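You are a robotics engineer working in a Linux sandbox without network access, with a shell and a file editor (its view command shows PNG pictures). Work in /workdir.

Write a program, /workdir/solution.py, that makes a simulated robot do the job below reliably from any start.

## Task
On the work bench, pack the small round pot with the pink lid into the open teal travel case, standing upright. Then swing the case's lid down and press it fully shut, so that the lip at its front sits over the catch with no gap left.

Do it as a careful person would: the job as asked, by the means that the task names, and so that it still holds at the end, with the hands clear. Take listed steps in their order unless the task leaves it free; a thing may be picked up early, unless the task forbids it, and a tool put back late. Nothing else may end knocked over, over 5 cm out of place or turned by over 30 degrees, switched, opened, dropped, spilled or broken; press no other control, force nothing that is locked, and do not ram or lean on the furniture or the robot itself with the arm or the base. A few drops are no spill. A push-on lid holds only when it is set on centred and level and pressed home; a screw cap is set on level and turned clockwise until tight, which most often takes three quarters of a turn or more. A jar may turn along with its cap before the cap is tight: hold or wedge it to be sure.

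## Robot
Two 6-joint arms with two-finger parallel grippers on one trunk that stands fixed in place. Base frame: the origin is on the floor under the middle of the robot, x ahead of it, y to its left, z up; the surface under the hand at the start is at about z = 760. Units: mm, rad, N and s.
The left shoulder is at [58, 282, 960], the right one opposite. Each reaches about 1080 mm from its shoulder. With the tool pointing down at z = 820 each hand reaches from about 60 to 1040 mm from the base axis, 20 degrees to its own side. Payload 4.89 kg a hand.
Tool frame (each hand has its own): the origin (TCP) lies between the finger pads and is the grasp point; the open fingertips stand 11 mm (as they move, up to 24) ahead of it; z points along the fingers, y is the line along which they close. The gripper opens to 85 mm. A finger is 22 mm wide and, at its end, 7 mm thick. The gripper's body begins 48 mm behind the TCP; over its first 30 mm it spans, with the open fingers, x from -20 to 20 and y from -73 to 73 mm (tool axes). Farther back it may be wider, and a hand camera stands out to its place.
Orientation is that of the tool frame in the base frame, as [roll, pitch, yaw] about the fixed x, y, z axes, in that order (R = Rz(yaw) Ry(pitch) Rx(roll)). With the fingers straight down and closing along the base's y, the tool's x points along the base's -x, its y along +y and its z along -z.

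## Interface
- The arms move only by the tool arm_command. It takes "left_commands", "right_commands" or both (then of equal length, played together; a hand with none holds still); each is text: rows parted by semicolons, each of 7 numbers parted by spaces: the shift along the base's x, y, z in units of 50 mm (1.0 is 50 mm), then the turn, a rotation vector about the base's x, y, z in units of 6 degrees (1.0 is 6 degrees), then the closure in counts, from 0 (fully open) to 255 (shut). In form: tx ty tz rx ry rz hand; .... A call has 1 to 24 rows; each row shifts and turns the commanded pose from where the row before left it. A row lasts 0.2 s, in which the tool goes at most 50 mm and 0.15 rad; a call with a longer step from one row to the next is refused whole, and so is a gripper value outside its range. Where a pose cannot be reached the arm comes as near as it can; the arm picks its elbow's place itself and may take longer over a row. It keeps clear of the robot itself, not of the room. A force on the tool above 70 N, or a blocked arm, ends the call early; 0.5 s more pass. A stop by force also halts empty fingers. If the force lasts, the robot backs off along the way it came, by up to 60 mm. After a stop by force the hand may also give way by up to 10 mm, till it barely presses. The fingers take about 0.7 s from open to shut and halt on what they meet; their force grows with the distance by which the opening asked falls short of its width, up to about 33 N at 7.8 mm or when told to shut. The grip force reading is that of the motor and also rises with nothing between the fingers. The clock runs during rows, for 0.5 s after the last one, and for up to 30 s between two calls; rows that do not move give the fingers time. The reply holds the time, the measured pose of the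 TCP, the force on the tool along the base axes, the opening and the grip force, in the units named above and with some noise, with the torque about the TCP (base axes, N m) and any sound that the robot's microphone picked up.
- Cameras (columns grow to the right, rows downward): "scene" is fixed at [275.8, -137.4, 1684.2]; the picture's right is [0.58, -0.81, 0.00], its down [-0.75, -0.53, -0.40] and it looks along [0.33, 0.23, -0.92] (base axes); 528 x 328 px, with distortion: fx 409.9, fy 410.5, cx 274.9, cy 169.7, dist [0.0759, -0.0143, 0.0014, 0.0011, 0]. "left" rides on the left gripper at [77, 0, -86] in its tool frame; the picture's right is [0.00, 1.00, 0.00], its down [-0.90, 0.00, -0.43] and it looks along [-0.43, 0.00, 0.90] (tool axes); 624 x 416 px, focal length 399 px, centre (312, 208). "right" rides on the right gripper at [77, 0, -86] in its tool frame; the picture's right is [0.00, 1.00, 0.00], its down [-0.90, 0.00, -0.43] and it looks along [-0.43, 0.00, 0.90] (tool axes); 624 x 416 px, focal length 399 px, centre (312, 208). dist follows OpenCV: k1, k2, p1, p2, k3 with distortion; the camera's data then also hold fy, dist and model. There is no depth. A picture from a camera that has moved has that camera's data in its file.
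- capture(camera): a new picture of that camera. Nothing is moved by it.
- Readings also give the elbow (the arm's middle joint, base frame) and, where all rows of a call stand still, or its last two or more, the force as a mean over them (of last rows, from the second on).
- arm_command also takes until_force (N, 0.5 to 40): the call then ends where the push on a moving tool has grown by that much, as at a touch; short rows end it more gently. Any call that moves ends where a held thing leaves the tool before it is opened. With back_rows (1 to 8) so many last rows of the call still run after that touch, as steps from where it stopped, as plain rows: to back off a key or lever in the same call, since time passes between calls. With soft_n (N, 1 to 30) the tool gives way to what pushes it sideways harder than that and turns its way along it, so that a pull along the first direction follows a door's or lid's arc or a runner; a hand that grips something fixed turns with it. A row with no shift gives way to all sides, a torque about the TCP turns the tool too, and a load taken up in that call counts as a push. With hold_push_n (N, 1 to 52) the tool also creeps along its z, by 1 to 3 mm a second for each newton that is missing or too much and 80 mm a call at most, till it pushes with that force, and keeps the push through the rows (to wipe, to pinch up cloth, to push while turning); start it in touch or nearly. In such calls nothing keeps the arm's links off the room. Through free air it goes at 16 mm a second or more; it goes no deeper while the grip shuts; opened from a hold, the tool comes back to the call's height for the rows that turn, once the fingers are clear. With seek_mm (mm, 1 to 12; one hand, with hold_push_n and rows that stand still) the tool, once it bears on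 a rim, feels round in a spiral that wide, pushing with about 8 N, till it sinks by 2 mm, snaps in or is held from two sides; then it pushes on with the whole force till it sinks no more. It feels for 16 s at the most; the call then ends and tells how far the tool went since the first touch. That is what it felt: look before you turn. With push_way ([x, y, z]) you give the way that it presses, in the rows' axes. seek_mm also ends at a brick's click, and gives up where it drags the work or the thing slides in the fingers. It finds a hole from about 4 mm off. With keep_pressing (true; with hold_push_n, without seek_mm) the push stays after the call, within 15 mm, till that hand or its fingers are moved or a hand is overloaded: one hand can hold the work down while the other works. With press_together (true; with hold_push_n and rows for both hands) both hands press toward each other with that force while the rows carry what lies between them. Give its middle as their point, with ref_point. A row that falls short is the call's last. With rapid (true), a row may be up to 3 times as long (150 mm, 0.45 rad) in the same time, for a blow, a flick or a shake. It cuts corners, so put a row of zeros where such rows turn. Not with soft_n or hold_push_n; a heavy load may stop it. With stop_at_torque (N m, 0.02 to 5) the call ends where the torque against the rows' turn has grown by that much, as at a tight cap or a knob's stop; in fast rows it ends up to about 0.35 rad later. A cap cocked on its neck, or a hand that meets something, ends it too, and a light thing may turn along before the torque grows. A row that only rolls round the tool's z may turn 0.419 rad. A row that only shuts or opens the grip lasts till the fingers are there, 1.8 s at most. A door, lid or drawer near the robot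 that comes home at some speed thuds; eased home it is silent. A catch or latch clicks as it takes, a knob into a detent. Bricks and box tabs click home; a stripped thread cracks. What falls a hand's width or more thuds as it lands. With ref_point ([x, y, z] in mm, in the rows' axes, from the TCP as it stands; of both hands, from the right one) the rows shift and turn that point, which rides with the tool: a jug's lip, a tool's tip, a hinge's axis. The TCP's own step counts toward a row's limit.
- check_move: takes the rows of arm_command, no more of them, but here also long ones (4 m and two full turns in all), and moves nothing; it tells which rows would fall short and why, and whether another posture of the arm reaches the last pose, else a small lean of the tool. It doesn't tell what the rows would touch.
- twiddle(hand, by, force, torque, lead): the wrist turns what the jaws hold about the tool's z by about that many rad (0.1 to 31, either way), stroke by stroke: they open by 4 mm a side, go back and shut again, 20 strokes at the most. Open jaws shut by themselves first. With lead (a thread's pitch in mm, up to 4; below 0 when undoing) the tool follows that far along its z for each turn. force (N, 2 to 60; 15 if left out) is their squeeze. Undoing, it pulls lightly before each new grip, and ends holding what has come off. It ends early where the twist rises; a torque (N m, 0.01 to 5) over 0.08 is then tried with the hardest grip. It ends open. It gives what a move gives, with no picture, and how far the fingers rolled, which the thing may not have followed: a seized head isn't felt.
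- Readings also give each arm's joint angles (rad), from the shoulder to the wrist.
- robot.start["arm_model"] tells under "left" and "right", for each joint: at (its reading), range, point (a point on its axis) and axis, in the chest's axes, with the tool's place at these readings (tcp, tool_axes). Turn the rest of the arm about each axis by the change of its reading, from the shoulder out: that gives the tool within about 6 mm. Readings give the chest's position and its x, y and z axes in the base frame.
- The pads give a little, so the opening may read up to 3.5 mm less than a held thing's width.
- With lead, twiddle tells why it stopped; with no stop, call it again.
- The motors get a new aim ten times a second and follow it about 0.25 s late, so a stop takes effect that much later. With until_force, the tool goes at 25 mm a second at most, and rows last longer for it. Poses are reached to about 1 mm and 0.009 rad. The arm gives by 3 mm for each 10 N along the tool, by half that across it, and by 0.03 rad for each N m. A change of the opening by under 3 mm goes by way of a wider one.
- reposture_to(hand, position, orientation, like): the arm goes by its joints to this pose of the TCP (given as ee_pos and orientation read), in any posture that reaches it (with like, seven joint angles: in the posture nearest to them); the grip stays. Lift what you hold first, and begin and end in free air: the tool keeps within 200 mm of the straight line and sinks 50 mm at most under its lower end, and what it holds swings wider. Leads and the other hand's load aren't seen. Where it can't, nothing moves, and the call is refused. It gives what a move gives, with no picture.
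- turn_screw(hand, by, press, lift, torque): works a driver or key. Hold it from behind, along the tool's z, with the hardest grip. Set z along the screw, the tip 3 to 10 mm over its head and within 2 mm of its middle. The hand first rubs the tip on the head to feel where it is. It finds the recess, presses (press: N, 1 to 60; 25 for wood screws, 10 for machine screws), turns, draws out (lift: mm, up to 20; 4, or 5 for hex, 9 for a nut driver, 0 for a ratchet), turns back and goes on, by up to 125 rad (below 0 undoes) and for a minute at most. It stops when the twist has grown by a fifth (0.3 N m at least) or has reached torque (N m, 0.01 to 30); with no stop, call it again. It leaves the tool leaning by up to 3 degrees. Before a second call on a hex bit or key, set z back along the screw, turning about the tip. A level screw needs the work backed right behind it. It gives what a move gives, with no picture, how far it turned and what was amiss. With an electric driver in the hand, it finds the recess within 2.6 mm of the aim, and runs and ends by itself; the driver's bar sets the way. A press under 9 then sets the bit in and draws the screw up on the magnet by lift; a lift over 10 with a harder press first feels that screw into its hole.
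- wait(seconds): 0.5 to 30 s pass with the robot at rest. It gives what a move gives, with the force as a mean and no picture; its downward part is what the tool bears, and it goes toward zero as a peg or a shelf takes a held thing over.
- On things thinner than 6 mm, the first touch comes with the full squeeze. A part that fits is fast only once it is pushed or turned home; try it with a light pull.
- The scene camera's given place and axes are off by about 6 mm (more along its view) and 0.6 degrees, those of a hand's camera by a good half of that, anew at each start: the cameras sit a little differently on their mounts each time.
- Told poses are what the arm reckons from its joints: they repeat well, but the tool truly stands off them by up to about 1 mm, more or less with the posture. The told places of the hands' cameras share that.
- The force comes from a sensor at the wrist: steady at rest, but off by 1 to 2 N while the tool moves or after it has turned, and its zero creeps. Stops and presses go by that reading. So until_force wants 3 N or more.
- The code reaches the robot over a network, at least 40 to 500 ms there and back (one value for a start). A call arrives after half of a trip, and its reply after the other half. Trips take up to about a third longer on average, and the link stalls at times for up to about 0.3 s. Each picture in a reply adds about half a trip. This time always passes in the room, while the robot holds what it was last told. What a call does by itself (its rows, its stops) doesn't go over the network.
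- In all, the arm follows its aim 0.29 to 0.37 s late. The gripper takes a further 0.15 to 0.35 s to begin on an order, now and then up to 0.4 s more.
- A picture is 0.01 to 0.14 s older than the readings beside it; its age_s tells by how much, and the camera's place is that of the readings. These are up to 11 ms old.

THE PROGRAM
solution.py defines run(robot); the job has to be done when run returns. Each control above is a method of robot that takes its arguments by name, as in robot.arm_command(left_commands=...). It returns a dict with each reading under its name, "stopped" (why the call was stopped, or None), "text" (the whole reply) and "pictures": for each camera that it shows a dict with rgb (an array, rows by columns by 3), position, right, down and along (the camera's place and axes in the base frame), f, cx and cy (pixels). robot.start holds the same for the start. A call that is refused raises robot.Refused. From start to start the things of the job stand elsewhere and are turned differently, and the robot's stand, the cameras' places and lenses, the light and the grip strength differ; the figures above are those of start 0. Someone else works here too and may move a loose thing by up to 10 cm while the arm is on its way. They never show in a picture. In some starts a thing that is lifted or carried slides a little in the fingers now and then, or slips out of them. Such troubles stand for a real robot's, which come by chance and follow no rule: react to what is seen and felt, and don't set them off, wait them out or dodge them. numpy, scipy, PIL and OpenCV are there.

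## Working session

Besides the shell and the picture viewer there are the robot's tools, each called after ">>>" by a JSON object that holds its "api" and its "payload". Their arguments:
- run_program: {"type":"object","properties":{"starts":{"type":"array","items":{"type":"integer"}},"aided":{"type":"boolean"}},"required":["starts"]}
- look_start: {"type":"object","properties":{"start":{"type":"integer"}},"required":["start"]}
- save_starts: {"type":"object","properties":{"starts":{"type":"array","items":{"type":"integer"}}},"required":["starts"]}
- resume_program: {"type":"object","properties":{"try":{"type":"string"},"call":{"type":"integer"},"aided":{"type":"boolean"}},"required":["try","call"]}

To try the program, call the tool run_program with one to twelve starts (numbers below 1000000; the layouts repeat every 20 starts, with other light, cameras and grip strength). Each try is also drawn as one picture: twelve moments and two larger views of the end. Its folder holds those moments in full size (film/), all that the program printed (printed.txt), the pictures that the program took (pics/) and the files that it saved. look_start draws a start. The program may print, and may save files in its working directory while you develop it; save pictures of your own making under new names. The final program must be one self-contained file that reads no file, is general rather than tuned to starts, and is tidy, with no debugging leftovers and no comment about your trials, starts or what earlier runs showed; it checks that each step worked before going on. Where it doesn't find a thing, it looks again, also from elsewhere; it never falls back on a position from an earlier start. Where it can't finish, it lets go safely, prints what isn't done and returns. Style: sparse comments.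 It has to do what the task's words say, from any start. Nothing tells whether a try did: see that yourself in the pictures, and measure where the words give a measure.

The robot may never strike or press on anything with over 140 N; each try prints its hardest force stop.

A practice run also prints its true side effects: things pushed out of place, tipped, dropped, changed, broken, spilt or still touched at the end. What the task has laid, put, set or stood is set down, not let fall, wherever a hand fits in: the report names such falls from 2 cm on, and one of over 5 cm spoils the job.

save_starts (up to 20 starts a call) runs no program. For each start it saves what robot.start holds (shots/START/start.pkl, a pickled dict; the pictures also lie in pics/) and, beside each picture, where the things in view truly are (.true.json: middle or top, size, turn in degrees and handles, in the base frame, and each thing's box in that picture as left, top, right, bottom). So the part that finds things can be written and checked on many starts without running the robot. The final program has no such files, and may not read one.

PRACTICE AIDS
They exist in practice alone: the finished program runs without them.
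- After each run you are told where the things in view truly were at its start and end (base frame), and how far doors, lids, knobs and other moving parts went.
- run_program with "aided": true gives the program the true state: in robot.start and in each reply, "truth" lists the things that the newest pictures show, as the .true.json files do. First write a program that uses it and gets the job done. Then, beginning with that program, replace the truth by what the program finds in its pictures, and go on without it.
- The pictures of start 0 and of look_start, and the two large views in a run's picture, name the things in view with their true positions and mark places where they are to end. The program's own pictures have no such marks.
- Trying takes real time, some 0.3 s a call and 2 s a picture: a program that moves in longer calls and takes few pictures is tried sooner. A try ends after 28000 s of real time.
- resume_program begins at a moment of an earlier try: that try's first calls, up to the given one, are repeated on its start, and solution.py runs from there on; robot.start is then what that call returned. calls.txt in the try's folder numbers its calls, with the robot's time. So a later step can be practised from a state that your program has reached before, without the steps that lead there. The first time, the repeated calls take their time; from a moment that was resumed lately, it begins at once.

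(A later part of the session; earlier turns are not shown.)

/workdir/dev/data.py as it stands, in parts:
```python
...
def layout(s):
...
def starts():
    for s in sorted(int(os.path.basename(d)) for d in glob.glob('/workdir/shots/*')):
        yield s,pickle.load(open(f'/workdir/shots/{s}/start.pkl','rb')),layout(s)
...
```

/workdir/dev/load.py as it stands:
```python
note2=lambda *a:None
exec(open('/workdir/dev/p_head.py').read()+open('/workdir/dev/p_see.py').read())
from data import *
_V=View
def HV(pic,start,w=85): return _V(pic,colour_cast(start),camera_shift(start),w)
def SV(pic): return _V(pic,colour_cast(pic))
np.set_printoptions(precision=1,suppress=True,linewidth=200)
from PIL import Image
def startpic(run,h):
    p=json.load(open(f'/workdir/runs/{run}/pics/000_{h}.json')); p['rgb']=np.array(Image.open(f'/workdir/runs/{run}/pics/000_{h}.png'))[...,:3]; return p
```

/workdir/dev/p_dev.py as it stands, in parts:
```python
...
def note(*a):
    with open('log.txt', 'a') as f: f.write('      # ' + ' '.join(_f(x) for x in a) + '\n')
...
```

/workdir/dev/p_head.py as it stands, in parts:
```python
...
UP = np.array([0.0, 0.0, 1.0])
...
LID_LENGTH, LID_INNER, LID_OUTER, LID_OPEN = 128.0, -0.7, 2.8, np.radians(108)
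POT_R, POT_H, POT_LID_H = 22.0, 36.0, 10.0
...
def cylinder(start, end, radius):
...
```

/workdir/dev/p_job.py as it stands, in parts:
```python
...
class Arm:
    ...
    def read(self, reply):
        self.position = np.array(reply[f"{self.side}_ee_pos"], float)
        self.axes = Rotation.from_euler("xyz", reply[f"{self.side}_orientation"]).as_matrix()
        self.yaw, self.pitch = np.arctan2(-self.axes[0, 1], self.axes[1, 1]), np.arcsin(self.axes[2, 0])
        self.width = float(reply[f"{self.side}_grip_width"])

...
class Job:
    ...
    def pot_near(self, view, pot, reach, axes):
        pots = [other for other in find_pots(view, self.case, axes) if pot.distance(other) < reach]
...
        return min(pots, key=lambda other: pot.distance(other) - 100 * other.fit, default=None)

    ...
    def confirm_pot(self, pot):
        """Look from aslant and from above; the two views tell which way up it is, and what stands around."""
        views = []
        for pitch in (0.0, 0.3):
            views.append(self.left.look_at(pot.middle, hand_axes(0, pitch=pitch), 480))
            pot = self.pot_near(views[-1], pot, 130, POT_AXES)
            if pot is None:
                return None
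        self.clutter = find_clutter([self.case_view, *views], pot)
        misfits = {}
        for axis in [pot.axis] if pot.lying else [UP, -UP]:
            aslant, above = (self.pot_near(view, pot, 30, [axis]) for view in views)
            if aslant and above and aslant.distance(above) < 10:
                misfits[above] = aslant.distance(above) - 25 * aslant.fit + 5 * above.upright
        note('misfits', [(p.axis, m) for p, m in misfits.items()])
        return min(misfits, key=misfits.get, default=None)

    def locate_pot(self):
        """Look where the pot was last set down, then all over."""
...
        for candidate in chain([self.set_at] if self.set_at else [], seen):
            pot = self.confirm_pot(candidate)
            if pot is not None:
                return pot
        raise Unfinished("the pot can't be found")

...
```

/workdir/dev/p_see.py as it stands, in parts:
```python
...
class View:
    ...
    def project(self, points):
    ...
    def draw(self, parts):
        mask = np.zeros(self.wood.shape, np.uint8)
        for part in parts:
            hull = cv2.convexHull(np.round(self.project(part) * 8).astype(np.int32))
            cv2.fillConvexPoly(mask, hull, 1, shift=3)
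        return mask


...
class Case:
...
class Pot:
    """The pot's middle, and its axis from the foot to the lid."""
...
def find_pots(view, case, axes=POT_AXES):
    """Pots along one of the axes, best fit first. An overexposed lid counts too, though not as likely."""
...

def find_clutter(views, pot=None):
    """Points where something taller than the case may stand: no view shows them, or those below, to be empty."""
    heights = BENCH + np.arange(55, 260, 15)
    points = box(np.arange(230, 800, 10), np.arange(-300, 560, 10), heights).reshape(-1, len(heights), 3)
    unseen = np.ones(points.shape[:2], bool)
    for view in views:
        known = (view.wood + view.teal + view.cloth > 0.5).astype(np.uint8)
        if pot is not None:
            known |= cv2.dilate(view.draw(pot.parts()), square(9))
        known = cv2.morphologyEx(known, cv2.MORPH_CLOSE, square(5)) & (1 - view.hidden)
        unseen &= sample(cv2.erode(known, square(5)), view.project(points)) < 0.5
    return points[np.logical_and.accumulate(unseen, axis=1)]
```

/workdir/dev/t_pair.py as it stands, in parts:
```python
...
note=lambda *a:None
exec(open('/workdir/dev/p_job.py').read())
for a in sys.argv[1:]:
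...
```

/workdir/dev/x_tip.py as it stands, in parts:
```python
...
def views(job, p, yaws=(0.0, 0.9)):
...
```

```bash
cd /workdir/dev; python3 - <<'E'
def sub(f,a,b):
    s=open(f).read(); assert s.count(a)==1,(f,a,s.count(a)); open(f,'w').write(s.replace(a,b))
def span(f,a,b,new):
    s=open(f).read(); i=s.index(a); j=s.index(b,i); open(f,'w').write(s[:i]+new+s[j:])
sub('p_see.py','''def find_clutter(''','''def lid_is_up(view, middle):
    """Whether, seen from aslant, a standing pot's upper end is the pink one."""
    top, foot = (view.draw([cylinder(middle + side * UP * POT_H / 2, middle + side * UP * (POT_H / 2 - 1), POT_R - 1)])
                 for side in (1, -1))
    pinkness = np.where(view.glare > 0.5, 0.2, view.pinkness)
    return np.median(pinkness[top > foot]) >= max(np.median(pinkness[foot > top]), 0.07)


def find_clutter(''')
span('p_job.py','        self.clutter = find_clutter([self.case_view, *views], pot)','    def locate_pot(','''        if not pot.lying:
            pot = Pot(pot.middle, UP if lid_is_up(views[0], pot.middle) else -UP)
        self.clutter = find_clutter([self.case_view, *views], pot)
        note('confirm', pot.middle, pot.axis)
        return self.pot_near(views[0], pot, 10, [pot.axis]) and pot

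''')
E
cat > t_up2.py <<'E'
from load import *
import warnings
n=0
for s,d,T in starts():
    case=Case(*T['case'][:2],np.radians(T['case'][2]),LID_OPEN)
    for h in('left','right'):
        p=d['pictures'][h]; v=HV(p,p); m=T['pot']-[0,0,18]; u=v.project(m); ray=(m-v.eye)/np.linalg.norm(m-v.eye)
        if not(40<u[0]<584 and 40<u[1]<376) or ray[2]<-0.96 or v.hidden[int(u[1]),int(u[0])]: continue
        ps=[q for q in find_pots(v,case,[UP]) if np.linalg.norm(q.middle-m)<15]
        if not ps: print(s,h,'not found',u); continue
        n+=1
        if not lid_is_up(v,ps[0].middle): print(s,h,'WRONG')
print(n)
run='017_start43'; T=layout(43); case=Case(*T['case'][:2],np.radians(T['case'][2]),LID_OPEN)
for i in (38,42,46,58):
    v=HV(pickle.load(open(f'/workdir/runs/{run}/v{i:03d}_left.pkl','rb'))['pic'],startpic(run,'left'))
    print([bool(lid_is_up(v,np.array([590+e,-13,782.]))) for e in(-4,0,3)])
E
python3 t_up2.py
```

```text
3
[False, False, False]
[False, False, False]
[False, False, False]
[False, False, False]
```

```bash
cd /workdir/dev && cat build.sh && wc -l p_*.py && cat p_head.py && cat p_see.py
```

```text
#!/bin/bash
cd /workdir/dev
if [ "$1" = final ]; then cat p_head.py p_see.py p_job.py | grep -v '^ *note(' > ../solution.py; else cat p_head.py p_see.py p_job.py p_dev.py > ../solution.py; fi
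python3 -c "import ast;ast.parse(open('/workdir/solution.py').read())"; wc -l ../solution.py
    41 p_dev.py
    47 p_fault.py
    93 p_head.py
   373 p_job.py
   255 p_job_v1.py
   354 p_job_v2.py
   346 p_see.py
   280 p_see_v1.py
   317 p_see_v2.py
  2106 total
"""Pack the pink-lidded pot into the teal travel case and shut the case."""
from itertools import chain, product

import cv2
import numpy as np
from scipy import ndimage
from scipy.optimize import least_squares, minimize
from scipy.spatial import ConvexHull
from scipy.spatial.transform import Rotation

BENCH = 760.0
UP = np.array([0.0, 0.0, 1.0])
DOWN = np.diag([-1.0, 1.0, -1.0])

# Case frame: origin on the bench under its middle, x along the hinge, y to the catch.
CASE_X, CASE_Y, CASE_H, CASE_FLOOR = 85.5, 63.0, 48.0, 4.0
HINGE = np.array([0.0, -65.0, 49.0])
LID_LENGTH, LID_INNER, LID_OUTER, LID_OPEN = 128.0, -0.7, 2.8, np.radians(108)
POT_R, POT_H, POT_LID_H = 22.0, 36.0, 10.0

GRIP_H = 28.0
CARRY, TRAVEL = BENCH + GRIP_H + CASE_H + 20, BENCH + 320
GRASP_WIDTH, RELEASE_WIDTH, LID_GAP = 66.0, 58.0, 34.0
TIP_OVER = np.radians(62)
OPEN_WIDTH = 85.3
CAMERA_AT = np.array([77.0, 0.0, -86.0])
CAMERA_AXES = np.array([[0, 1, 0], [-0.9027, 0, -0.4303], [-0.4303, 0, 0.9027]])


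class Unfinished(Exception):
    pass


def turn(axis, angle):
    return Rotation.from_rotvec(np.asarray(axis, float) * angle).as_matrix()


def ramp(value, low, high):
    return np.clip((value - low) / (high - low), 0, 1)


def heading(angle):
    return np.array([np.cos(angle), np.sin(angle), 0.0])


def level(point, height):
    return np.array([point[0], point[1], height], float)


def square(size):
    return np.ones((size, size), np.uint8)


def cylinder(start, end, radius):
    axis = (end - start) / np.linalg.norm(end - start)
    across = np.cross(axis, [1, 0, 0] if abs(axis[0]) < 0.7 else [0, 1, 0])
    across /= np.linalg.norm(across)
    angles = np.linspace(0, 2 * np.pi, 24, endpoint=False)[:, None]
    ring = radius * (np.cos(angles) * across + np.sin(angles) * np.cross(axis, across))
    return np.vstack([start + ring, end + ring])


def box(xs, ys, zs):
    return np.array([[x, y, z] for x in xs for y in ys for z in zs], float)


def fingertip(width):
    """How far the fingertips stand ahead of the TCP at this opening."""
    return np.sqrt(57.5 ** 2 - (width / 2 - 5.7) ** 2) - 33.0


def finger_parts(width):
    """The fingers as convex parts in the tool frame."""
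    tip, half = fingertip(width), width / 2
    parts = []
    for side in (-1, 1):
        parts.append(box((-11, 11), (side * half, side * (half + 8)), (tip, tip - 38)))
        parts.append(np.vstack([box((-8, 8), (side * (half + 12),), (tip - 9,)),
                                box((-14, 14), (side * half, side * (half + 31)), (tip - 42, tip - 58))]))
        parts.append(np.vstack([box((-19, 19), (side * half, side * (half + 31)), (tip - 46,)),
                                box((-19, 19), (0, side * 67), (-75,))]))
    return parts


def hand_parts(width):
    """Fingers, body, wrist, camera and the box opposite to it."""
    return finger_parts(width) + [cylinder(-75 * UP, -190 * UP, 40), cylinder(-190 * UP, -300 * UP, 55),
                                  box((35, 104), (-25, 25), (-72, -135)), box((-60, -35), (-20, 20), (-100, -155))]


def hand_axes(yaw, lean=0.0, pitch=0.0):
    """Fingers down and closing along y; pitch raises the camera's side, lean moves the wrist to +y."""
    return turn(UP, yaw) @ turn([1, 0, 0], -lean) @ DOWN @ turn([0, 1, 0], pitch)


# ---------------------------------------------------------------- seeing

def colours(picture):
    """The smoothed picture, and the logarithms of its red and blue over its green."""
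    rgb = cv2.GaussianBlur(np.asarray(picture["rgb"], np.float32), (0, 0), 0.8) + 4
    return rgb, np.log(rgb[..., 0] / rgb[..., 1]), np.log(rgb[..., 2] / rgb[..., 1])


def colour_cast(picture):
    """The camera's excess of red and blue, judged by the bench's wood."""
    rgb, red, blue = colours(picture)
    wood = (red - blue > 0.5) & (rgb[..., 1] > 40)
    if wood.mean() < 0.03:
        return np.zeros(2)
    return np.clip([np.median(red[wood]) - 0.29, np.median(blue[wood]) + 0.60], -0.18, 0.18)


class View:
    """A picture with its camera and its colour maps. The fingers, at that width, are marked as hiding it."""

    def __init__(self, picture, cast, shift=(0, 0, 0), width=None):
        self.axes = np.array([picture["right"], picture["down"], picture["along"]], float)
        self.eye = np.asarray(picture["position"], float) + np.asarray(shift) @ self.axes
        self.focal = np.array([picture["f"], picture.get("fy", picture["f"])], float)
        self.centre = np.array([picture["cx"], picture["cy"]], float) - 0.5
        self.dist = np.asarray(picture.get("dist", np.zeros(5)), float)
        rgb, red, blue = colours(picture)
        red, blue = red - cast[0], blue - cast[1]
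        lit = ramp(rgb.max(axis=2), 11, 18)
        self.wood = ramp(red, 0.02, 0.12) * ramp(-blue, 0.25, 0.38)
        self.teal = lit * ramp(-red, 0.02, 0.16) * ramp(-blue, -0.15, -0.08) * ramp(blue, -0.27, -0.17)
        self.cloth = lit * ramp(-red, 0.05, 0.15) * ramp(blue, 0.08, 0.15)
        self.pink = lit * ramp(red, 0.04, 0.12) * ramp(red + blue, -0.06, 0.06)
        self.pinkness = red + blue / 2
        self.warm = lit * ramp(red, -0.03, 0.13) * (1 - self.wood)
        self.glare = ramp(rgb[..., 0], 225, 245) * ramp(blue, -0.25, -0.15)
        self.hidden = np.zeros(red.shape, np.uint8)
        if width is not None:
            tool = self.axes.T @ CAMERA_AXES
            tcp = np.asarray(picture["position"], float) - tool @ CAMERA_AT
            self.hidden = cv2.dilate(self.draw([tcp + p @ tool.T for p in finger_parts(width)]), square(9))

    def project(self, points):
        local = (np.asarray(points, float) - self.eye) @ self.axes.T
        flat = local[..., :2] / np.maximum(local[..., 2:], 1.0)
        x, y = np.moveaxis(np.clip(flat, -20, 20), -1, 0)
        k1, k2, p1, p2, k3 = self.dist
        r = np.minimum(x * x + y * y, 1.5)
        gain = 1 + r * (k1 + r * (k2 + r * k3))
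        return self.centre + self.focal * np.stack([x * gain + 2 * p1 * x * y + p2 * (r + 2 * x * x),
                                                    y * gain + 2 * p2 * x * y + p1 * (r + 2 * y * y)], -1)

    def on_plane(self, pixel, height):
        flat = (np.asarray(pixel, float) - self.centre) / self.focal
        ray = np.append(cv2.undistortPoints(flat.reshape(1, 1, 2), np.eye(3), self.dist).ravel(), 1) @ self.axes
        return self.eye + ray * (height - self.eye[2]) / min(ray[2], -1e-3)

    def mm_per_pixel(self, point):
        return abs((point - self.eye) @ self.axes[2]) / self.focal[0]

    def draw(self, parts):
        mask = np.zeros(self.wood.shape, np.uint8)
        for part in parts:
            hull = cv2.convexHull(np.round(self.project(part) * 8).astype(np.int32))
            cv2.fillConvexPoly(mask, hull, 1, shift=3)
        return mask


def sample(image, pixels, outside=0.0):
    return ndimage.map_coordinates(image, [pixels[..., 1], pixels[..., 0]], output=np.float32,
                                   order=1, cval=outside)


def camera_shift(picture):
    """Where a hand camera truly sits, in its own axes, from the outline of the open fingers."""
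    half = OPEN_WIDTH / 2
    edges = [((10.3, half + 1.5, 11.2), (10.3, half + 6.5, 11.2), (0, -1), 6),
             ((7, half, 11.2), (-7, half, 11.2), (-1, 0), 10),
             ((-11, half, 5), (-11, half, -12), (-1, 0), 10),
             ((11, half + 7.5, 9), (11, half + 7.5, 3), (1, 0), 4)]
    focal, centre = picture["f"], np.array([picture["cx"], picture["cy"]]) - 0.5
    points, normals = [], []
    for side in (-1, 1):
        for a, b, outward, count in edges:
            line = (np.linspace(a, b, count) * [1, side, 1] - CAMERA_AT) @ CAMERA_AXES.T
            along = line[-1, :2] / line[-1, 2] - line[0, :2] / line[0, 2]
            normal = np.array([along[1], -along[0]]) / np.linalg.norm(along)
            points.append(line)
            normals += [normal * np.sign(normal @ (np.array(outward) * [side, 1]))] * count
    points, normals = np.vstack(points), np.array(normals)
    red = np.sqrt(np.asarray(picture["rgb"], np.float32)[..., 0] + 4)
    green = np.sqrt(np.asarray(picture["rgb"], np.float32)[..., 1] + 4)
    light = cv2.GaussianBlur(np.maximum(red, green), (0, 0), 1.0)

    def contrast(shifts, reach):
        local = points - np.asarray(shifts)[..., None, :]
        pixels = centre + focal * local[..., :2] / local[..., 2:]
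        step = sample(light, pixels + reach * normals) - sample(light, pixels - reach * normals)
        return np.tanh(step / 3).mean(axis=-1)

    span = np.arange(-13, 13.1, 0.65)
    shifts = box(span, span, np.arange(-15, 15.1, 2.5))
    best = shifts[np.argmax(contrast(shifts, 2.5))]
    best = minimize(lambda s: -contrast(s, 1.5), best, method="Nelder-Mead",
                    options={"initial_simplex": best + np.vstack([np.zeros(3), np.eye(3)]), "xatol": 0.02}).x
    return best + [0, 0.85, 0] if contrast(best, 1.5) > 0.35 else np.zeros(3)


def outline(view, parts, spacing, lowest):
    """Points on the outline of the parts: weights over their corners, and outward normals."""
    corners = np.vstack(parts)
    starts = np.cumsum([0] + [len(part) for part in parts])
    weights, normals = [], []
    for part, start in zip(parts, starts):
        flat = np.clip(view.project(part), -1500, 1500).astype(np.float32)
        hull = cv2.convexHull(flat, returnPoints=False).ravel()
        left = spacing / 2
        for a, b in zip(hull, np.roll(hull, -1)):
            along = flat[b] - flat[a]
            length = np.linalg.norm(along)
            while left < length:
                row = np.zeros(len(corners))
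                row[[start + a, start + b]] = 1 - left / length, left / length
                weights.append(row)
                normals.append(np.array([along[1], -along[0]]) / length)
                left += spacing
            left -= length
    weights, normals = np.reshape(weights, (-1, len(corners))), np.reshape(normals, (-1, 2))
    points = weights @ corners
    pixels, drawn = view.project(points), view.draw(parts)
    keep = points[:, 2] >= lowest
    for out in (2.5, 2.5 + 5 / view.mm_per_pixel(corners.mean(axis=0))):
        keep &= sample(drawn, pixels + out * normals) < 0.5
    return weights[keep], normals[keep]


def fit_outline(view, colour, shape, guess, units, reach, hidden, lowest=-np.inf):
    """Fit shape(pose) to the edge of a colour map, allowing for the swelling that blur gives.
    Gives the pose, the share of the outline in view, and the share of that which lies on an edge."""
    start = state = np.append(guess, 0.0)
    stiffness = np.append(0.05 * np.asarray(units), 1.0)
    body = shape(guess)[0]
    scale = view.mm_per_pixel(body.mean(axis=0))
    spacing = max(1.5, np.linalg.norm(np.ptp(body, axis=0)) / scale / 50)
    fine = max(1.5, 1.2 / scale)
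    for radius in np.geomspace(max(reach / scale, 3 * fine), 2.5 * fine, 5):
        parts = shape(state[:-1])
        weights, normals = outline(view, parts, spacing, lowest)
        pixels = view.project(weights @ np.vstack(parts))
        steps = np.linspace(-radius, radius, 41)
        line = pixels[:, None] + steps[:, None] * normals[:, None]
        drop = sample(colour, line - fine * normals[:, None]) - sample(colour, line + fine * normals[:, None])
        drop[sample(hidden, line + fine * normals[:, None], 1) + sample(hidden, line, 1) > 0.1] = 0
        found = drop.max(axis=1) > 0.45
        if found.sum() < 12:
            return state[:-1], 0.0, 0.0
        peak = np.argmax(drop * (1 - 0.4 * np.abs(steps) / radius), axis=1)
        near = np.maximum(drop - 0.2, 0) * (np.abs(steps - steps[peak, None]) <= 2 * fine + radius / 20)
        edge = pixels + normals * (near @ steps / np.maximum(near.sum(axis=1), 1e-6))[:, None]

        def misfit(s):
            placed = view.project(weights @ np.vstack(shape(s[:-1])))
            return ((placed - edge) * normals).sum(axis=1) + fine * 1.3 * np.tanh(s[-1] / 2)

        state = least_squares(lambda s: np.append(misfit(s)[found], stiffness * (s - start)), state,
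                              loss="cauchy", f_scale=radius / 4, x_scale="jac", max_nfev=12).x
    visible = sample(hidden, pixels + 2.5 * fine * normals, 1) + sample(hidden, pixels, 1) < 0.1
    on_edge = found & (np.abs(misfit(state)) < fine)
    return state[:-1], float(visible.mean()), float(on_edge[visible].sum() / max(visible.sum(), 1))


def slide(view, layers, point, reach):
    """Slide masks over their evidence maps. Gives the best sum and where it puts the point."""
    x, y, w, h = cv2.boundingRect(np.maximum.reduce([mask for mask, _ in layers]))
    if min(w, h) < 4:
        return 0.0, point
    stride = 1 + max(w, h) // 120
    margin = int(min(150, reach / view.mm_per_pixel(point)) / stride)

    def crop(image, border):
        to_image = np.array([[stride, 0, x - border * stride], [0, stride, y - border * stride]], float)
        size = (w // stride + 2 * border, h // stride + 2 * border)
        return cv2.warpAffine(image.astype(np.float32), to_image, size,
                              flags=cv2.INTER_NEAREST | cv2.WARP_INVERSE_MAP)

    match = sum(cv2.matchTemplate(crop(evidence, margin), crop(mask, 0), cv2.TM_CCORR)
                for mask, evidence in layers)
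    _, score, _, place = cv2.minMaxLoc(match)
    return score * stride ** 2, view.on_plane(view.project(point) + stride * (np.array(place) - margin), point[2])


def patches(view, mask, height, most):
    """The largest patches of a mask: where each lies at that height, and its area in square mm."""
    _, _, stats, centres = cv2.connectedComponentsWithStats(mask.astype(np.uint8))
    for label in 1 + np.argsort(-stats[1:, cv2.CC_STAT_AREA])[:most]:
        spot = view.on_plane(centres[label], height)
        yield spot, stats[label, cv2.CC_STAT_AREA] * view.mm_per_pixel(spot) ** 2


class Case:
    def __init__(self, x, y, yaw, lid):
        self.pose = np.array([x, y, yaw, lid], float)
        self.yaw, self.lid = yaw, lid
        self.middle = np.array([x, y, BENCH])
        self.axes = np.array([[np.cos(yaw), -np.sin(yaw), 0], [np.sin(yaw), np.cos(yaw), 0], [0, 0, 1]])

    def at(self, points):
        return self.middle + np.asarray(points, float) @ self.axes.T

    def on_lid(self, points):
        cos, sin = np.cos(self.lid), np.sin(self.lid)
        return self.at(HINGE + np.asarray(points, float) @ [[1, 0, 0], [0, cos, sin], [0, -sin, cos]])

    def covers(self, point):
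        return bool(np.all(np.abs((point - self.middle) @ self.axes)[:2] < [CASE_X, CASE_Y]))

    def floor_at(self, point):
        return BENCH + CASE_FLOOR * self.covers(point)

    def distance(self, other):
        return np.linalg.norm(self.parts()[0] - other.parts()[0], axis=1).max()

    def parts(self):
        """Body, lid and tab."""
        arc = np.linspace(0, np.pi / 2, 4)
        corner = np.c_[CASE_X - 13 * (1 - np.cos(arc)), CASE_Y - 13 * (1 - np.sin(arc))]
        body = [[sx * x, sy * y, z] for x, y in corner for sx in (-1, 1) for sy in (-1, 1) for z in (1, CASE_H)]
        lid = box((-CASE_X, CASE_X), (2.5, LID_LENGTH), (LID_INNER, LID_OUTER))
        tab = box((-20, 20), (LID_LENGTH, LID_LENGTH + 11), (0, LID_OUTER))
        return [self.at(body), self.on_lid(lid), self.on_lid(tab)]

    def opening(self):
        return self.at(box((-CASE_X, CASE_X), (-CASE_Y, CASE_Y), (CASE_H,)))

    def shell(self):
        """Points on the walls and the lid."""
        xs, ys = np.linspace(-CASE_X, CASE_X, 22), np.linspace(-CASE_Y, CASE_Y, 16)
        zs = np.linspace(8, CASE_H, 6)
        walls = np.vstack([box(xs, ys[[0, -1]], zs), box(xs[[0, -1]], ys, zs)])
        return np.vstack([self.at(walls), self.on_lid(box(xs, np.linspace(0, LID_LENGTH + 11, 18), [0]))])


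def find_case(view, lids=(LID_OPEN,)):
    """The case that best explains a teal patch, or None."""
    clear = 1.0 - view.hidden
    evidence = (view.teal - view.wood - view.cloth) * clear
    other = cv2.erode((view.teal + view.wood + view.cloth < 0.3).astype(np.uint8), square(5))
    hidden = view.hidden | cv2.dilate(other, square(7))
    teal = cv2.morphologyEx((view.teal * clear > 0.5).astype(np.uint8), cv2.MORPH_CLOSE, square(7))
    best, best_score = None, 0.0
    for spot, area in patches(view, teal, BENCH + CASE_H, 3):
        if area < 6000:
            continue
        guesses = []
        for lid, yaw in product(lids, np.radians(np.arange(-84, 85, 12))):
            rim = spot
            for _ in range(2):
                score, rim = slide(view, [(view.draw(Case(*rim[:2], yaw, lid).parts()), evidence)], rim, 70)
            guesses.append((score, *rim[:2], yaw, lid))
        for _, *guess in sorted(guesses, reverse=True)[:2]:
            pose, seen, fitting = fit_outline(view, view.teal, lambda p: Case(*p).parts(), guess,
                                              [1, 1, 100, 100], 18, hidden, BENCH + CASE_H - 8)
            inside = (view.draw(Case(*pose).parts()) > 0) & (hidden == 0)
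            if seen > 0.5 and fitting > 0.55 and view.teal[inside].mean() > 0.6 and seen * fitting > best_score:
                best, best_score = Case(*pose), seen * fitting
    return best


class Pot:
    """The pot's middle, and its axis from the foot to the lid."""

    def __init__(self, middle, axis):
        self.middle, self.axis = middle, axis
        self.upright, self.lying = axis[2] > 0.9, abs(axis[2]) < 0.1
        self.fit, self.likely = 0.0, False

    def distance(self, other):
        return np.linalg.norm(self.middle - other.middle)

    def parts(self):
        """Lid and body."""
        top, foot = self.middle + self.axis * POT_H / 2, self.middle - self.axis * POT_H / 2
        neck = top - self.axis * POT_LID_H
        return [cylinder(neck, top, POT_R), cylinder(foot, neck, POT_R - 0.5)]

    def masks(self, view):
        """Where the lid shows plainly, where through the clear body, and where the body alone shows."""
        lid, body = (view.draw([part]) for part in self.parts())
        behind = lid & body if (view.eye - self.middle) @ self.axis < 0 else np.zeros_like(lid)
        return lid - behind, behind, body & (1 - lid)


POT_AXES = [UP, -UP] + [heading(angle) for angle in np.radians(np.arange(0, 360, 15))]


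def find_pots(view, case, axes=POT_AXES):
    """Pots along one of the axes, best fit first. An overexposed lid counts too, though not as likely."""
    clear = 1.0 - view.hidden
    pink = np.maximum.reduce([view.pink, view.glare, view.warm * view.draw([case.opening()])])
    ground = np.maximum(view.wood, view.teal)
    evidence = [(share * (2 * pink - share) + 0.6 * (1 - 2 * ground)) * clear for share in (0.95, 0.5, 0)]
    solid = cv2.morphologyEx((pink * clear > 0.5).astype(np.uint8), cv2.MORPH_OPEN, square(3))
    found = []
    for spot, area in patches(view, solid, BENCH + POT_R, 10):
        if not 200 < area < 4000:
            continue
        guesses = []
        for axis in axes:
            pot = Pot(level(spot, case.floor_at(spot) + (POT_H / 2 if axis[2] else POT_R)), axis)
            for _ in range(2):
                score, middle = slide(view, list(zip(pot.masks(view), evidence)), pot.middle, 25)
                pot = Pot(middle, axis)
            guesses.append((score, pot))
        score, pot = max(guesses, key=lambda guess: guess[0])
        plain, behind, body = pot.masks(view)
        lid = (plain | behind) > 0
        pot.fit = score / max(lid.sum() + body.sum(), 1)
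        if pot.fit > 0.4 and lid.any():
            pot.likely = np.percentile(view.pinkness[lid], 90) > 0.085 or case.covers(pot.middle)
            if pot.likely or view.glare[lid].mean() > 0.3:
                found.append(pot)
    return sorted(found, key=lambda pot: -pot.fit)


def lid_is_up(view, middle):
    """Whether, seen from aslant, a standing pot's upper end is the pink one."""
    top, foot = (view.draw([cylinder(middle + side * UP * POT_H / 2, middle + side * UP * (POT_H / 2 - 1), POT_R - 1)])
                 for side in (1, -1))
    pinkness = np.where(view.glare > 0.5, 0.2, view.pinkness)
    return np.median(pinkness[top > foot]) >= max(np.median(pinkness[foot > top]), 0.07)


def find_clutter(views, pot=None):
    """Points where something taller than the case may stand: no view shows them, or those below, to be empty."""
    heights = BENCH + np.arange(55, 260, 15)
    points = box(np.arange(230, 800, 10), np.arange(-300, 560, 10), heights).reshape(-1, len(heights), 3)
    unseen = np.ones(points.shape[:2], bool)
    for view in views:
        known = (view.wood + view.teal + view.cloth > 0.5).astype(np.uint8)
        if pot is not None:
            known |= cv2.dilate(view.draw(pot.parts()), square(9))
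        known = cv2.morphologyEx(known, cv2.MORPH_CLOSE, square(5)) & (1 - view.hidden)
        unseen &= sample(cv2.erode(known, square(5)), view.project(points)) < 0.5
    return points[np.logical_and.accumulate(unseen, axis=1)]
```

```bash
cd /workdir/dev && cat p_job.py
```

```text
# ---------------------------------------------------------------- moving

def crowding(points, poses, width):
    """How many of the points the hand would touch or nearly touch in these poses."""
    hulls = [ConvexHull(part).equations for part in hand_parts(width)]
    touched = set()
    for position, axes in poses:
        local = (points - position) @ axes
        near = np.flatnonzero(np.hypot(local[:, 0], local[:, 1]) < 120)
        for hull in hulls:
            touched.update(near[(local[near] @ hull[:, :3].T + hull[:, 3]).max(axis=1) < 7])
    return len(touched)


def rows_between(start, end, step, closure):
    shift = end[0] - start[0]
    spin = Rotation.from_matrix(end[1] @ start[1].T).as_rotvec()
    count = int(max(1, np.ceil(np.linalg.norm(shift) / step), np.ceil(np.linalg.norm(spin) / 0.12)))
    numbers = np.append(shift / 50, np.degrees(spin) / 6) / count
    return [" ".join(f"{n:.5f}" for n in numbers) + f" {closure}"] * count


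class Arm:
    def __init__(self, robot, side):
        self.robot, self.side, self.closure = robot, side, 0
        picture = robot.start["pictures"][side]
        self.cast, self.camera_shift = colour_cast(picture), camera_shift(picture)
        self.read(robot.start)

    def read(self, reply):
        self.position = np.array(reply[f"{self.side}_ee_pos"], float)
        self.axes = Rotation.from_euler("xyz", reply[f"{self.side}_orientation"]).as_matrix()
        self.yaw, self.pitch = np.arctan2(-self.axes[0, 1], self.axes[1, 1]), np.arcsin(self.axes[2, 0])
        self.width = float(reply[f"{self.side}_grip_width"])

    def send(self, rows, **options):
        """Play the rows; False if they were stopped."""
        for first in range(0, len(rows), 24):
            reply = self.robot.arm_command(**{f"{self.side}_commands": ";".join(rows[first:first + 24])}, **options)
            self.read(reply)
            if reply["stopped"]:
                return False
        return True

    def follow(self, poses, step=40, **options):
        """Go through (position, axes) poses; False if stopped or short of the last."""
        poses = [(self.position, self.axes), *poses]
        rows = [row for start, end in zip(poses, poses[1:]) for row in rows_between(start, end, step, self.closure)]
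        position, axes = poses[-1]
        return (self.send(rows, **options) and np.linalg.norm(self.position - position) < 8
                and np.abs(self.axes - axes).max() < 0.1)

    def move(self, position, axes=None, step=40, **options):
        return self.follow([(position, self.axes if axes is None else axes)], step, **options)

    def travel(self, position, axes):
        """Up, across above everything on the bench, and down."""
        rise = [(level(self.position, TRAVEL), self.axes)] if self.position[2] < TRAVEL - 5 else []
        over = level(position, max(TRAVEL, position[2]))
        wide_turn = np.trace(axes @ self.axes.T) < 0
        unwind = [(level((self.position + over) / 2, over[2]), DOWN)] if wide_turn else []
        return self.follow(rise + unwind + [(over, axes), (position, axes)])

    def park(self):
        return self.travel(np.array([420, 380 if self.side == "left" else -400, TRAVEL + 50]), DOWN)

    def backed_up(self, height):
        """Where the TCP comes to when drawn back along the fingers to that height, 30 degrees off plumb at most."""
        way = -self.axes[:, 2] if abs(self.pitch) < 0.52 else UP
        return self.position + way * (height - self.position[2]) / way[2]

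    def feel_down(self, lowest, force, step=2):
        """Sink till something is met. Gives the height reached."""
        self.move(level(self.position, lowest), step=step, until_force=force)
        return self.position[2]

    def set_opening(self, width):
        closure = int(round(255 * (1 - width / OPEN_WIDTH)))
        if closure != self.closure:
            self.closure = closure
            self.send([f"0 0 0 0 0 0 {closure}"])

    def holds_pot(self):
        if self.closure < 255:
            return False
        self.read(self.robot.wait(seconds=0.5))
        return POT_H - 6 < self.width < 2 * POT_R + 14

    def look(self):
        picture = self.robot.capture(camera=self.side)["pictures"][self.side]
        return View(picture, self.cast, self.camera_shift, self.width)

    def look_at(self, target, axes, distance):
        self.travel(target - axes @ (CAMERA_AT + distance * CAMERA_AXES[2]), axes)
        return self.look()


# ---------------------------------------------------------------- the job

class Job:
    """The left hand packs the pot while the right one watches the case; then the right one shuts it."""

    def __init__(self, robot):
        self.robot = robot
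        self.left, self.right = Arm(robot, "left"), Arm(robot, "right")
        self.case = self.case_view = self.clutter = self.set_at = None

    def scene(self):
        picture = self.robot.capture(camera="scene")["pictures"]["scene"]
        return View(picture, colour_cast(picture))

    def search(self, arm):
        """Views of the bench: the scene camera's, then the hand's from place after place."""
        yield self.scene()
        side = 1 if arm is self.left else -1
        for x, y in ((520, 100), (380, 100), (520, -100), (380, -100), (720, 0), (520, 320)):
            yield arm.look_at(np.array([x, side * y, BENCH]), DOWN, 520)
        arm.park()
        yield self.scene()

    def obstacles(self):
        return np.vstack([self.clutter, self.case.shell()])

    def locate_case(self, look, lids=(LID_OPEN,)):
        """Find the case in the right hand's view that look() takes of it, searching where that fails."""
        views = self.search(self.right)
        while True:
            if self.case is not None:
                self.case_view = look()
                self.case = find_case(self.case_view, lids)
                if self.case is not None:
                    note('case', self.case.pose)
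                    return
            view = next(views, None)
            if view is None:
                raise Unfinished("the case can't be found")
            self.case = find_case(view, lids)

    def look_from_behind(self):
        axes = turn([1, 0, 0], np.radians(15)) @ hand_axes(np.pi / 2)
        return self.right.look_at(self.case.at(UP * CASE_H), axes, 560)

    def look_from_above(self):
        return self.right.look_at(self.case.at([0, -20, CASE_H]), hand_axes(self.case.yaw), 400)

    def case_stayed(self, tolerance):
        """Look again from where the right hand is, and note the case's place if it has changed."""
        case = find_case(self.right.look(), [self.case.lid])
        if case is None:
            case, tolerance = find_case(self.scene(), [self.case.lid]), 25
        note('stayed?', case and case.pose)
        if case is not None and case.distance(self.case) > tolerance:
            self.case = case
            return False
        return case is not None

    def pot_near(self, view, pot, reach, axes):
        pots = [other for other in find_pots(view, self.case, axes) if pot.distance(other) < reach]
        note('pot', self.left.position[2], [(p.middle, p.axis, p.fit, p.likely) for p in pots])
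        return min(pots, key=lambda other: pot.distance(other) - 100 * other.fit, default=None)

    def pot_still_there(self, pot):
        return self.pot_near(self.left.look(), pot, 12, [axis for axis in POT_AXES if axis @ pot.axis > 0.8])

    def confirm_pot(self, pot):
        """Look from aslant and from above; the two views tell which way up it is, and what stands around."""
        views = []
        for pitch in (0.0, 0.3):
            views.append(self.left.look_at(pot.middle, hand_axes(0, pitch=pitch), 480))
            pot = self.pot_near(views[-1], pot, 130, POT_AXES)
            if pot is None:
                return None
        if not pot.lying:
            pot = Pot(pot.middle, UP if lid_is_up(views[0], pot.middle) else -UP)
        self.clutter = find_clutter([self.case_view, *views], pot)
        note('confirm', pot.middle, pot.axis)
        return self.pot_near(views[0], pot, 10, [pot.axis]) and pot

    def locate_pot(self):
        """Look where the pot was last set down, then all over."""
        seen = (pot for view in self.search(self.left) for pot in find_pots(view, self.case) if pot.likely)
        for candidate in chain([self.set_at] if self.set_at else [], seen):
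            pot = self.confirm_pot(candidate)
            if pot is not None:
                return pot
        raise Unfinished("the pot can't be found")

    def grip_pose(self, spot, axes, back=0.0):
        return level(spot, self.case.floor_at(spot) + GRIP_H) - back * axes[:, 2], axes

    def choose_grasp(self, pot):
        """The hand's axes with the most room, slanted only where needed, and how crowded it is there."""
        obstacles, options = self.obstacles(), []
        for pitch, yaw in product((0.0, 0.45, -0.45), np.radians(np.arange(-165, 136, 15))):
            axes = hand_axes(yaw, pitch=pitch)
            way_in = [self.grip_pose(pot.middle, axes, back) for back in range(0, 300, 30)]
            touched = crowding(obstacles, way_in, GRASP_WIDTH)
            askew = np.arccos(np.clip(-pot.axis @ heading(yaw), -1, 1)) if pot.lying else abs(yaw)
            options.append((touched + 2 * askew + 15 * abs(pitch), axes, touched))
        note('grasp', [o[2] for o in options], int(np.argmin([o[0] for o in options])))
        return min(options, key=lambda option: option[0])[1:]

    def pick(self, pot, axes):
        """Close in on the pot, looking on the way. Gives the pot as last seen if it is held."""
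        hand = self.left
        hand.travel(*self.grip_pose(pot.middle, axes, 290))
        for back in (160, 70):
            pot = hand.move(*self.grip_pose(pot.middle, axes, back)) and self.pot_still_there(pot)
            if not pot:
                return None
        hand.set_opening(GRASP_WIDTH)
        if not hand.move(*self.grip_pose(pot.middle, axes), until_force=5):
            return None
        if pot.upright and not self.pot_still_there(pot):
            return None
        self.set_at = None
        hand.set_opening(0)
        lifted = hand.holds_pot() and hand.move(hand.backed_up(CARRY), step=15) and hand.holds_pot()
        return pot if lifted else None

    def plan_carry(self, goals, tip=0.0):
        """The roomiest way to over one of the (point, yaw) goals; the first, low and direct, if it is free."""
        hand, obstacles, options = self.left, self.obstacles(), []
        for rank, (goal, yaw) in enumerate(goals):
            axes = hand_axes(yaw, pitch=hand.pitch + tip)
            descent = [(level(goal, z), axes) for z in np.linspace(CARRY, self.case.floor_at(goal) + GRIP_H, 4)]
            for height, late, penalty in ((CARRY, 1, 0), (CARRY, 4, 1), (TRAVEL, 1, 20)):
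                route = [(level(hand.position + share * (goal - hand.position), height),
                          hand_axes(hand.yaw + share ** late * (yaw - hand.yaw), pitch=hand.pitch))
                         for share in np.linspace(0, 1, 9)]
                route += [(level(goal, CARRY), route[-1][1]), descent[0]]
                options.append((crowding(obstacles, route + descent, RELEASE_WIDTH) + penalty + 2 * rank, route))
        note('carry', [o[0] for o in options])
        return min(options, key=lambda option: option[0])[1]

    def set_down(self):
        """Lower the held pot till it rests and let go. False if it met something higher up, or is gone."""
        hand = self.left
        rest = self.case.floor_at(hand.position) + GRIP_H
        heights = [hand.feel_down(rest + 16, 4, step=5)]
        while len(heights) < 3 or (heights[-2] - heights[-1] > 1 and len(heights) < 6):
            if heights[-1] > rest + 34 or not hand.holds_pot():
                hand.move(level(hand.position, CARRY), step=15)
                return False
            heights.append(hand.feel_down(rest - 6, 4))
        note('down', heights)
        hand.set_opening(RELEASE_WIDTH)
        self.set_at = Pot(level(hand.position, rest - GRIP_H + POT_H / 2), UP)
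        return True

    def put_in_case(self):
        hand = self.left
        for _ in range(5):
            self.case_stayed(4)
            yaws = self.case.yaw + np.radians([-90, -65, -115, -35, 0])
            route = self.plan_carry([(self.case.middle, yaw) for yaw in yaws])
            there = all(hand.follow(leg, step=25) and self.case_stayed(10) for leg in (route[:5], route[5:]))
            if there and self.set_down():
                return True
            if not hand.holds_pot():
                break
        return False

    def put_on_bench(self, tip=0.0):
        """Set the held pot on a free spot; tipped, it comes to rest a quarter turn on."""
        spots = [level((x, self.case.middle[1] + ahead), BENCH) for ahead in (190, 250, 310) for x in (410, 360, 460)]
        route = self.plan_carry([(spot, np.pi / 2) for spot in spots], tip)
        return self.left.follow(route, step=25) and self.set_down()

    def free_left_hand(self):
        hand = self.left
        if hand.holds_pot() and not self.put_on_bench() and hand.holds_pot():
            hand.feel_down(BENCH + GRIP_H - 6, 4, step=4)
        if hand.closure == 255:
            hand.set_opening(RELEASE_WIDTH)
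        if hand.position[2] < TRAVEL - 5:
            hand.move(hand.backed_up(TRAVEL))
        hand.set_opening(OPEN_WIDTH)
        hand.park()

    def pack_pot(self, settled=False):
        """Go on till the pot is seen standing in the case. One that fell in is set down afresh."""
        for _ in range(12):
            self.locate_case(self.look_from_behind)
            pot = self.locate_pot()
            axes, touched = self.choose_grasp(pot)
            inside = pot.upright and self.case.covers(pot.middle)
            if inside and (settled or touched):
                self.left.park()
                return
            if touched > 40:
                raise Unfinished("there is no room for the hand around it")
            pot, settled = self.pick(pot, axes), inside
            if pot and abs(self.left.pitch) < 0.1:
                if pot.upright:
                    settled = self.put_in_case()
                elif not pot.lying or pot.axis @ axes[:, 0] > 0.8:
                    self.put_on_bench(TIP_OVER)
            self.free_left_hand()
        raise Unfinished("it won't stand in the case")

    def astride(self, offset, angle, back=0.0):
        """The pose with the lid's edge between the fingers and against the front one."""
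        lean = np.clip(np.pi / 2 - angle, -0.26, 0.26)
        slant = abs(np.pi / 2 - angle - lean)
        depth = min(24.0, (LID_GAP - 6 - 3.5 / np.cos(slant)) / max(np.tan(slant), 0.01))
        axes = hand_axes(self.case.yaw, lean)
        edge = self.case.at(HINGE + [offset, LID_LENGTH * np.cos(angle), LID_LENGTH * np.sin(angle)])
        return edge - axes @ [0, LID_GAP / 2, fingertip(LID_GAP) - depth + back], axes

    def swing_lid(self):
        """Take the lid's edge loosely between the fingers, beside the lip, and ease it down."""
        hand = self.right
        angles = np.linspace(self.case.lid - (LID_GAP / 2 - 2) / LID_LENGTH, np.radians(10), 24)
        arcs = {offset: [self.astride(offset, angle) for angle in angles] for offset in (-45, 45, -68, 68)}
        offset = min(arcs, key=lambda offset: max(2, crowding(self.clutter, arcs[offset][::3], LID_GAP)))
        note('swing', offset, [crowding(self.clutter, arcs[o][::3], LID_GAP) for o in arcs])
        hand.set_opening(LID_GAP)
        if (hand.move(*self.astride(offset, angles[0], back=60)) and self.case_stayed(6)
                and hand.move(*arcs[offset][0], until_force=4) and hand.follow(arcs[offset][1:])):
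            hand.move(hand.position + hand.axes @ [0, 8, -6], step=3)
        hand.move(level(hand.position, TRAVEL))
        hand.set_opening(OPEN_WIDTH)

    def press_lid(self):
        """Press over the catch. True if the lid then lies as low there as it does by the hinge."""
        hand, axes = self.right, hand_axes(self.case.yaw)
        shut = BENCH + HINGE[2] + LID_OUTER + fingertip(0)
        front, back = self.case.at([0, 50, 0]), self.case.at([0, -45, 0])
        hand.set_opening(0)
        heights = []
        for spot, force in ((front, 15), (front, 3), (back, 3)):
            if not (hand.move(level(spot, shut + 35), axes) and hand.move(level(spot, shut + 14), axes)):
                break
            heights.append(hand.feel_down(shut - 4 - force / 2, force, step=1.5))
            hand.move(level(spot, shut + 35), axes)
        note('touch', heights)
        hand.move(level(hand.position, TRAVEL))
        hand.set_opening(OPEN_WIDTH)
        return len(heights) == 3 and abs(heights[1] - heights[2]) < 0.9 and abs(heights[1] - shut) < 3.5

    def shut_case(self):
        packed_in, latched = self.case, False
        for _ in range(9):
            before = self.case
            self.locate_case(self.look_from_above, np.radians([0, 55, 80, 108]))
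            if self.case.lid < np.radians(25):
                if latched and self.case.distance(before) < 8:
                    return
                latched = self.press_lid()
            elif self.case.lid > np.radians(100) and self.case.distance(packed_in) > 15:
                self.pack_pot(settled=True)
                packed_in = self.case
            else:
                latched = False
                self.swing_lid()
        raise Unfinished("it won't latch")


def run(robot):
    job = Job(robot)
    steps = [("packing the pot", job.pack_pot), ("shutting the case", job.shut_case)]
    try:
        job.left.park()
        while steps:
            steps[0][1]()
            steps.pop(0)
    except (Unfinished, robot.Refused) as trouble:
        print(f"Not done: {' and '.join(name for name, _ in steps)} ({trouble})")
        job.free_left_hand()
    job.right.park()
```

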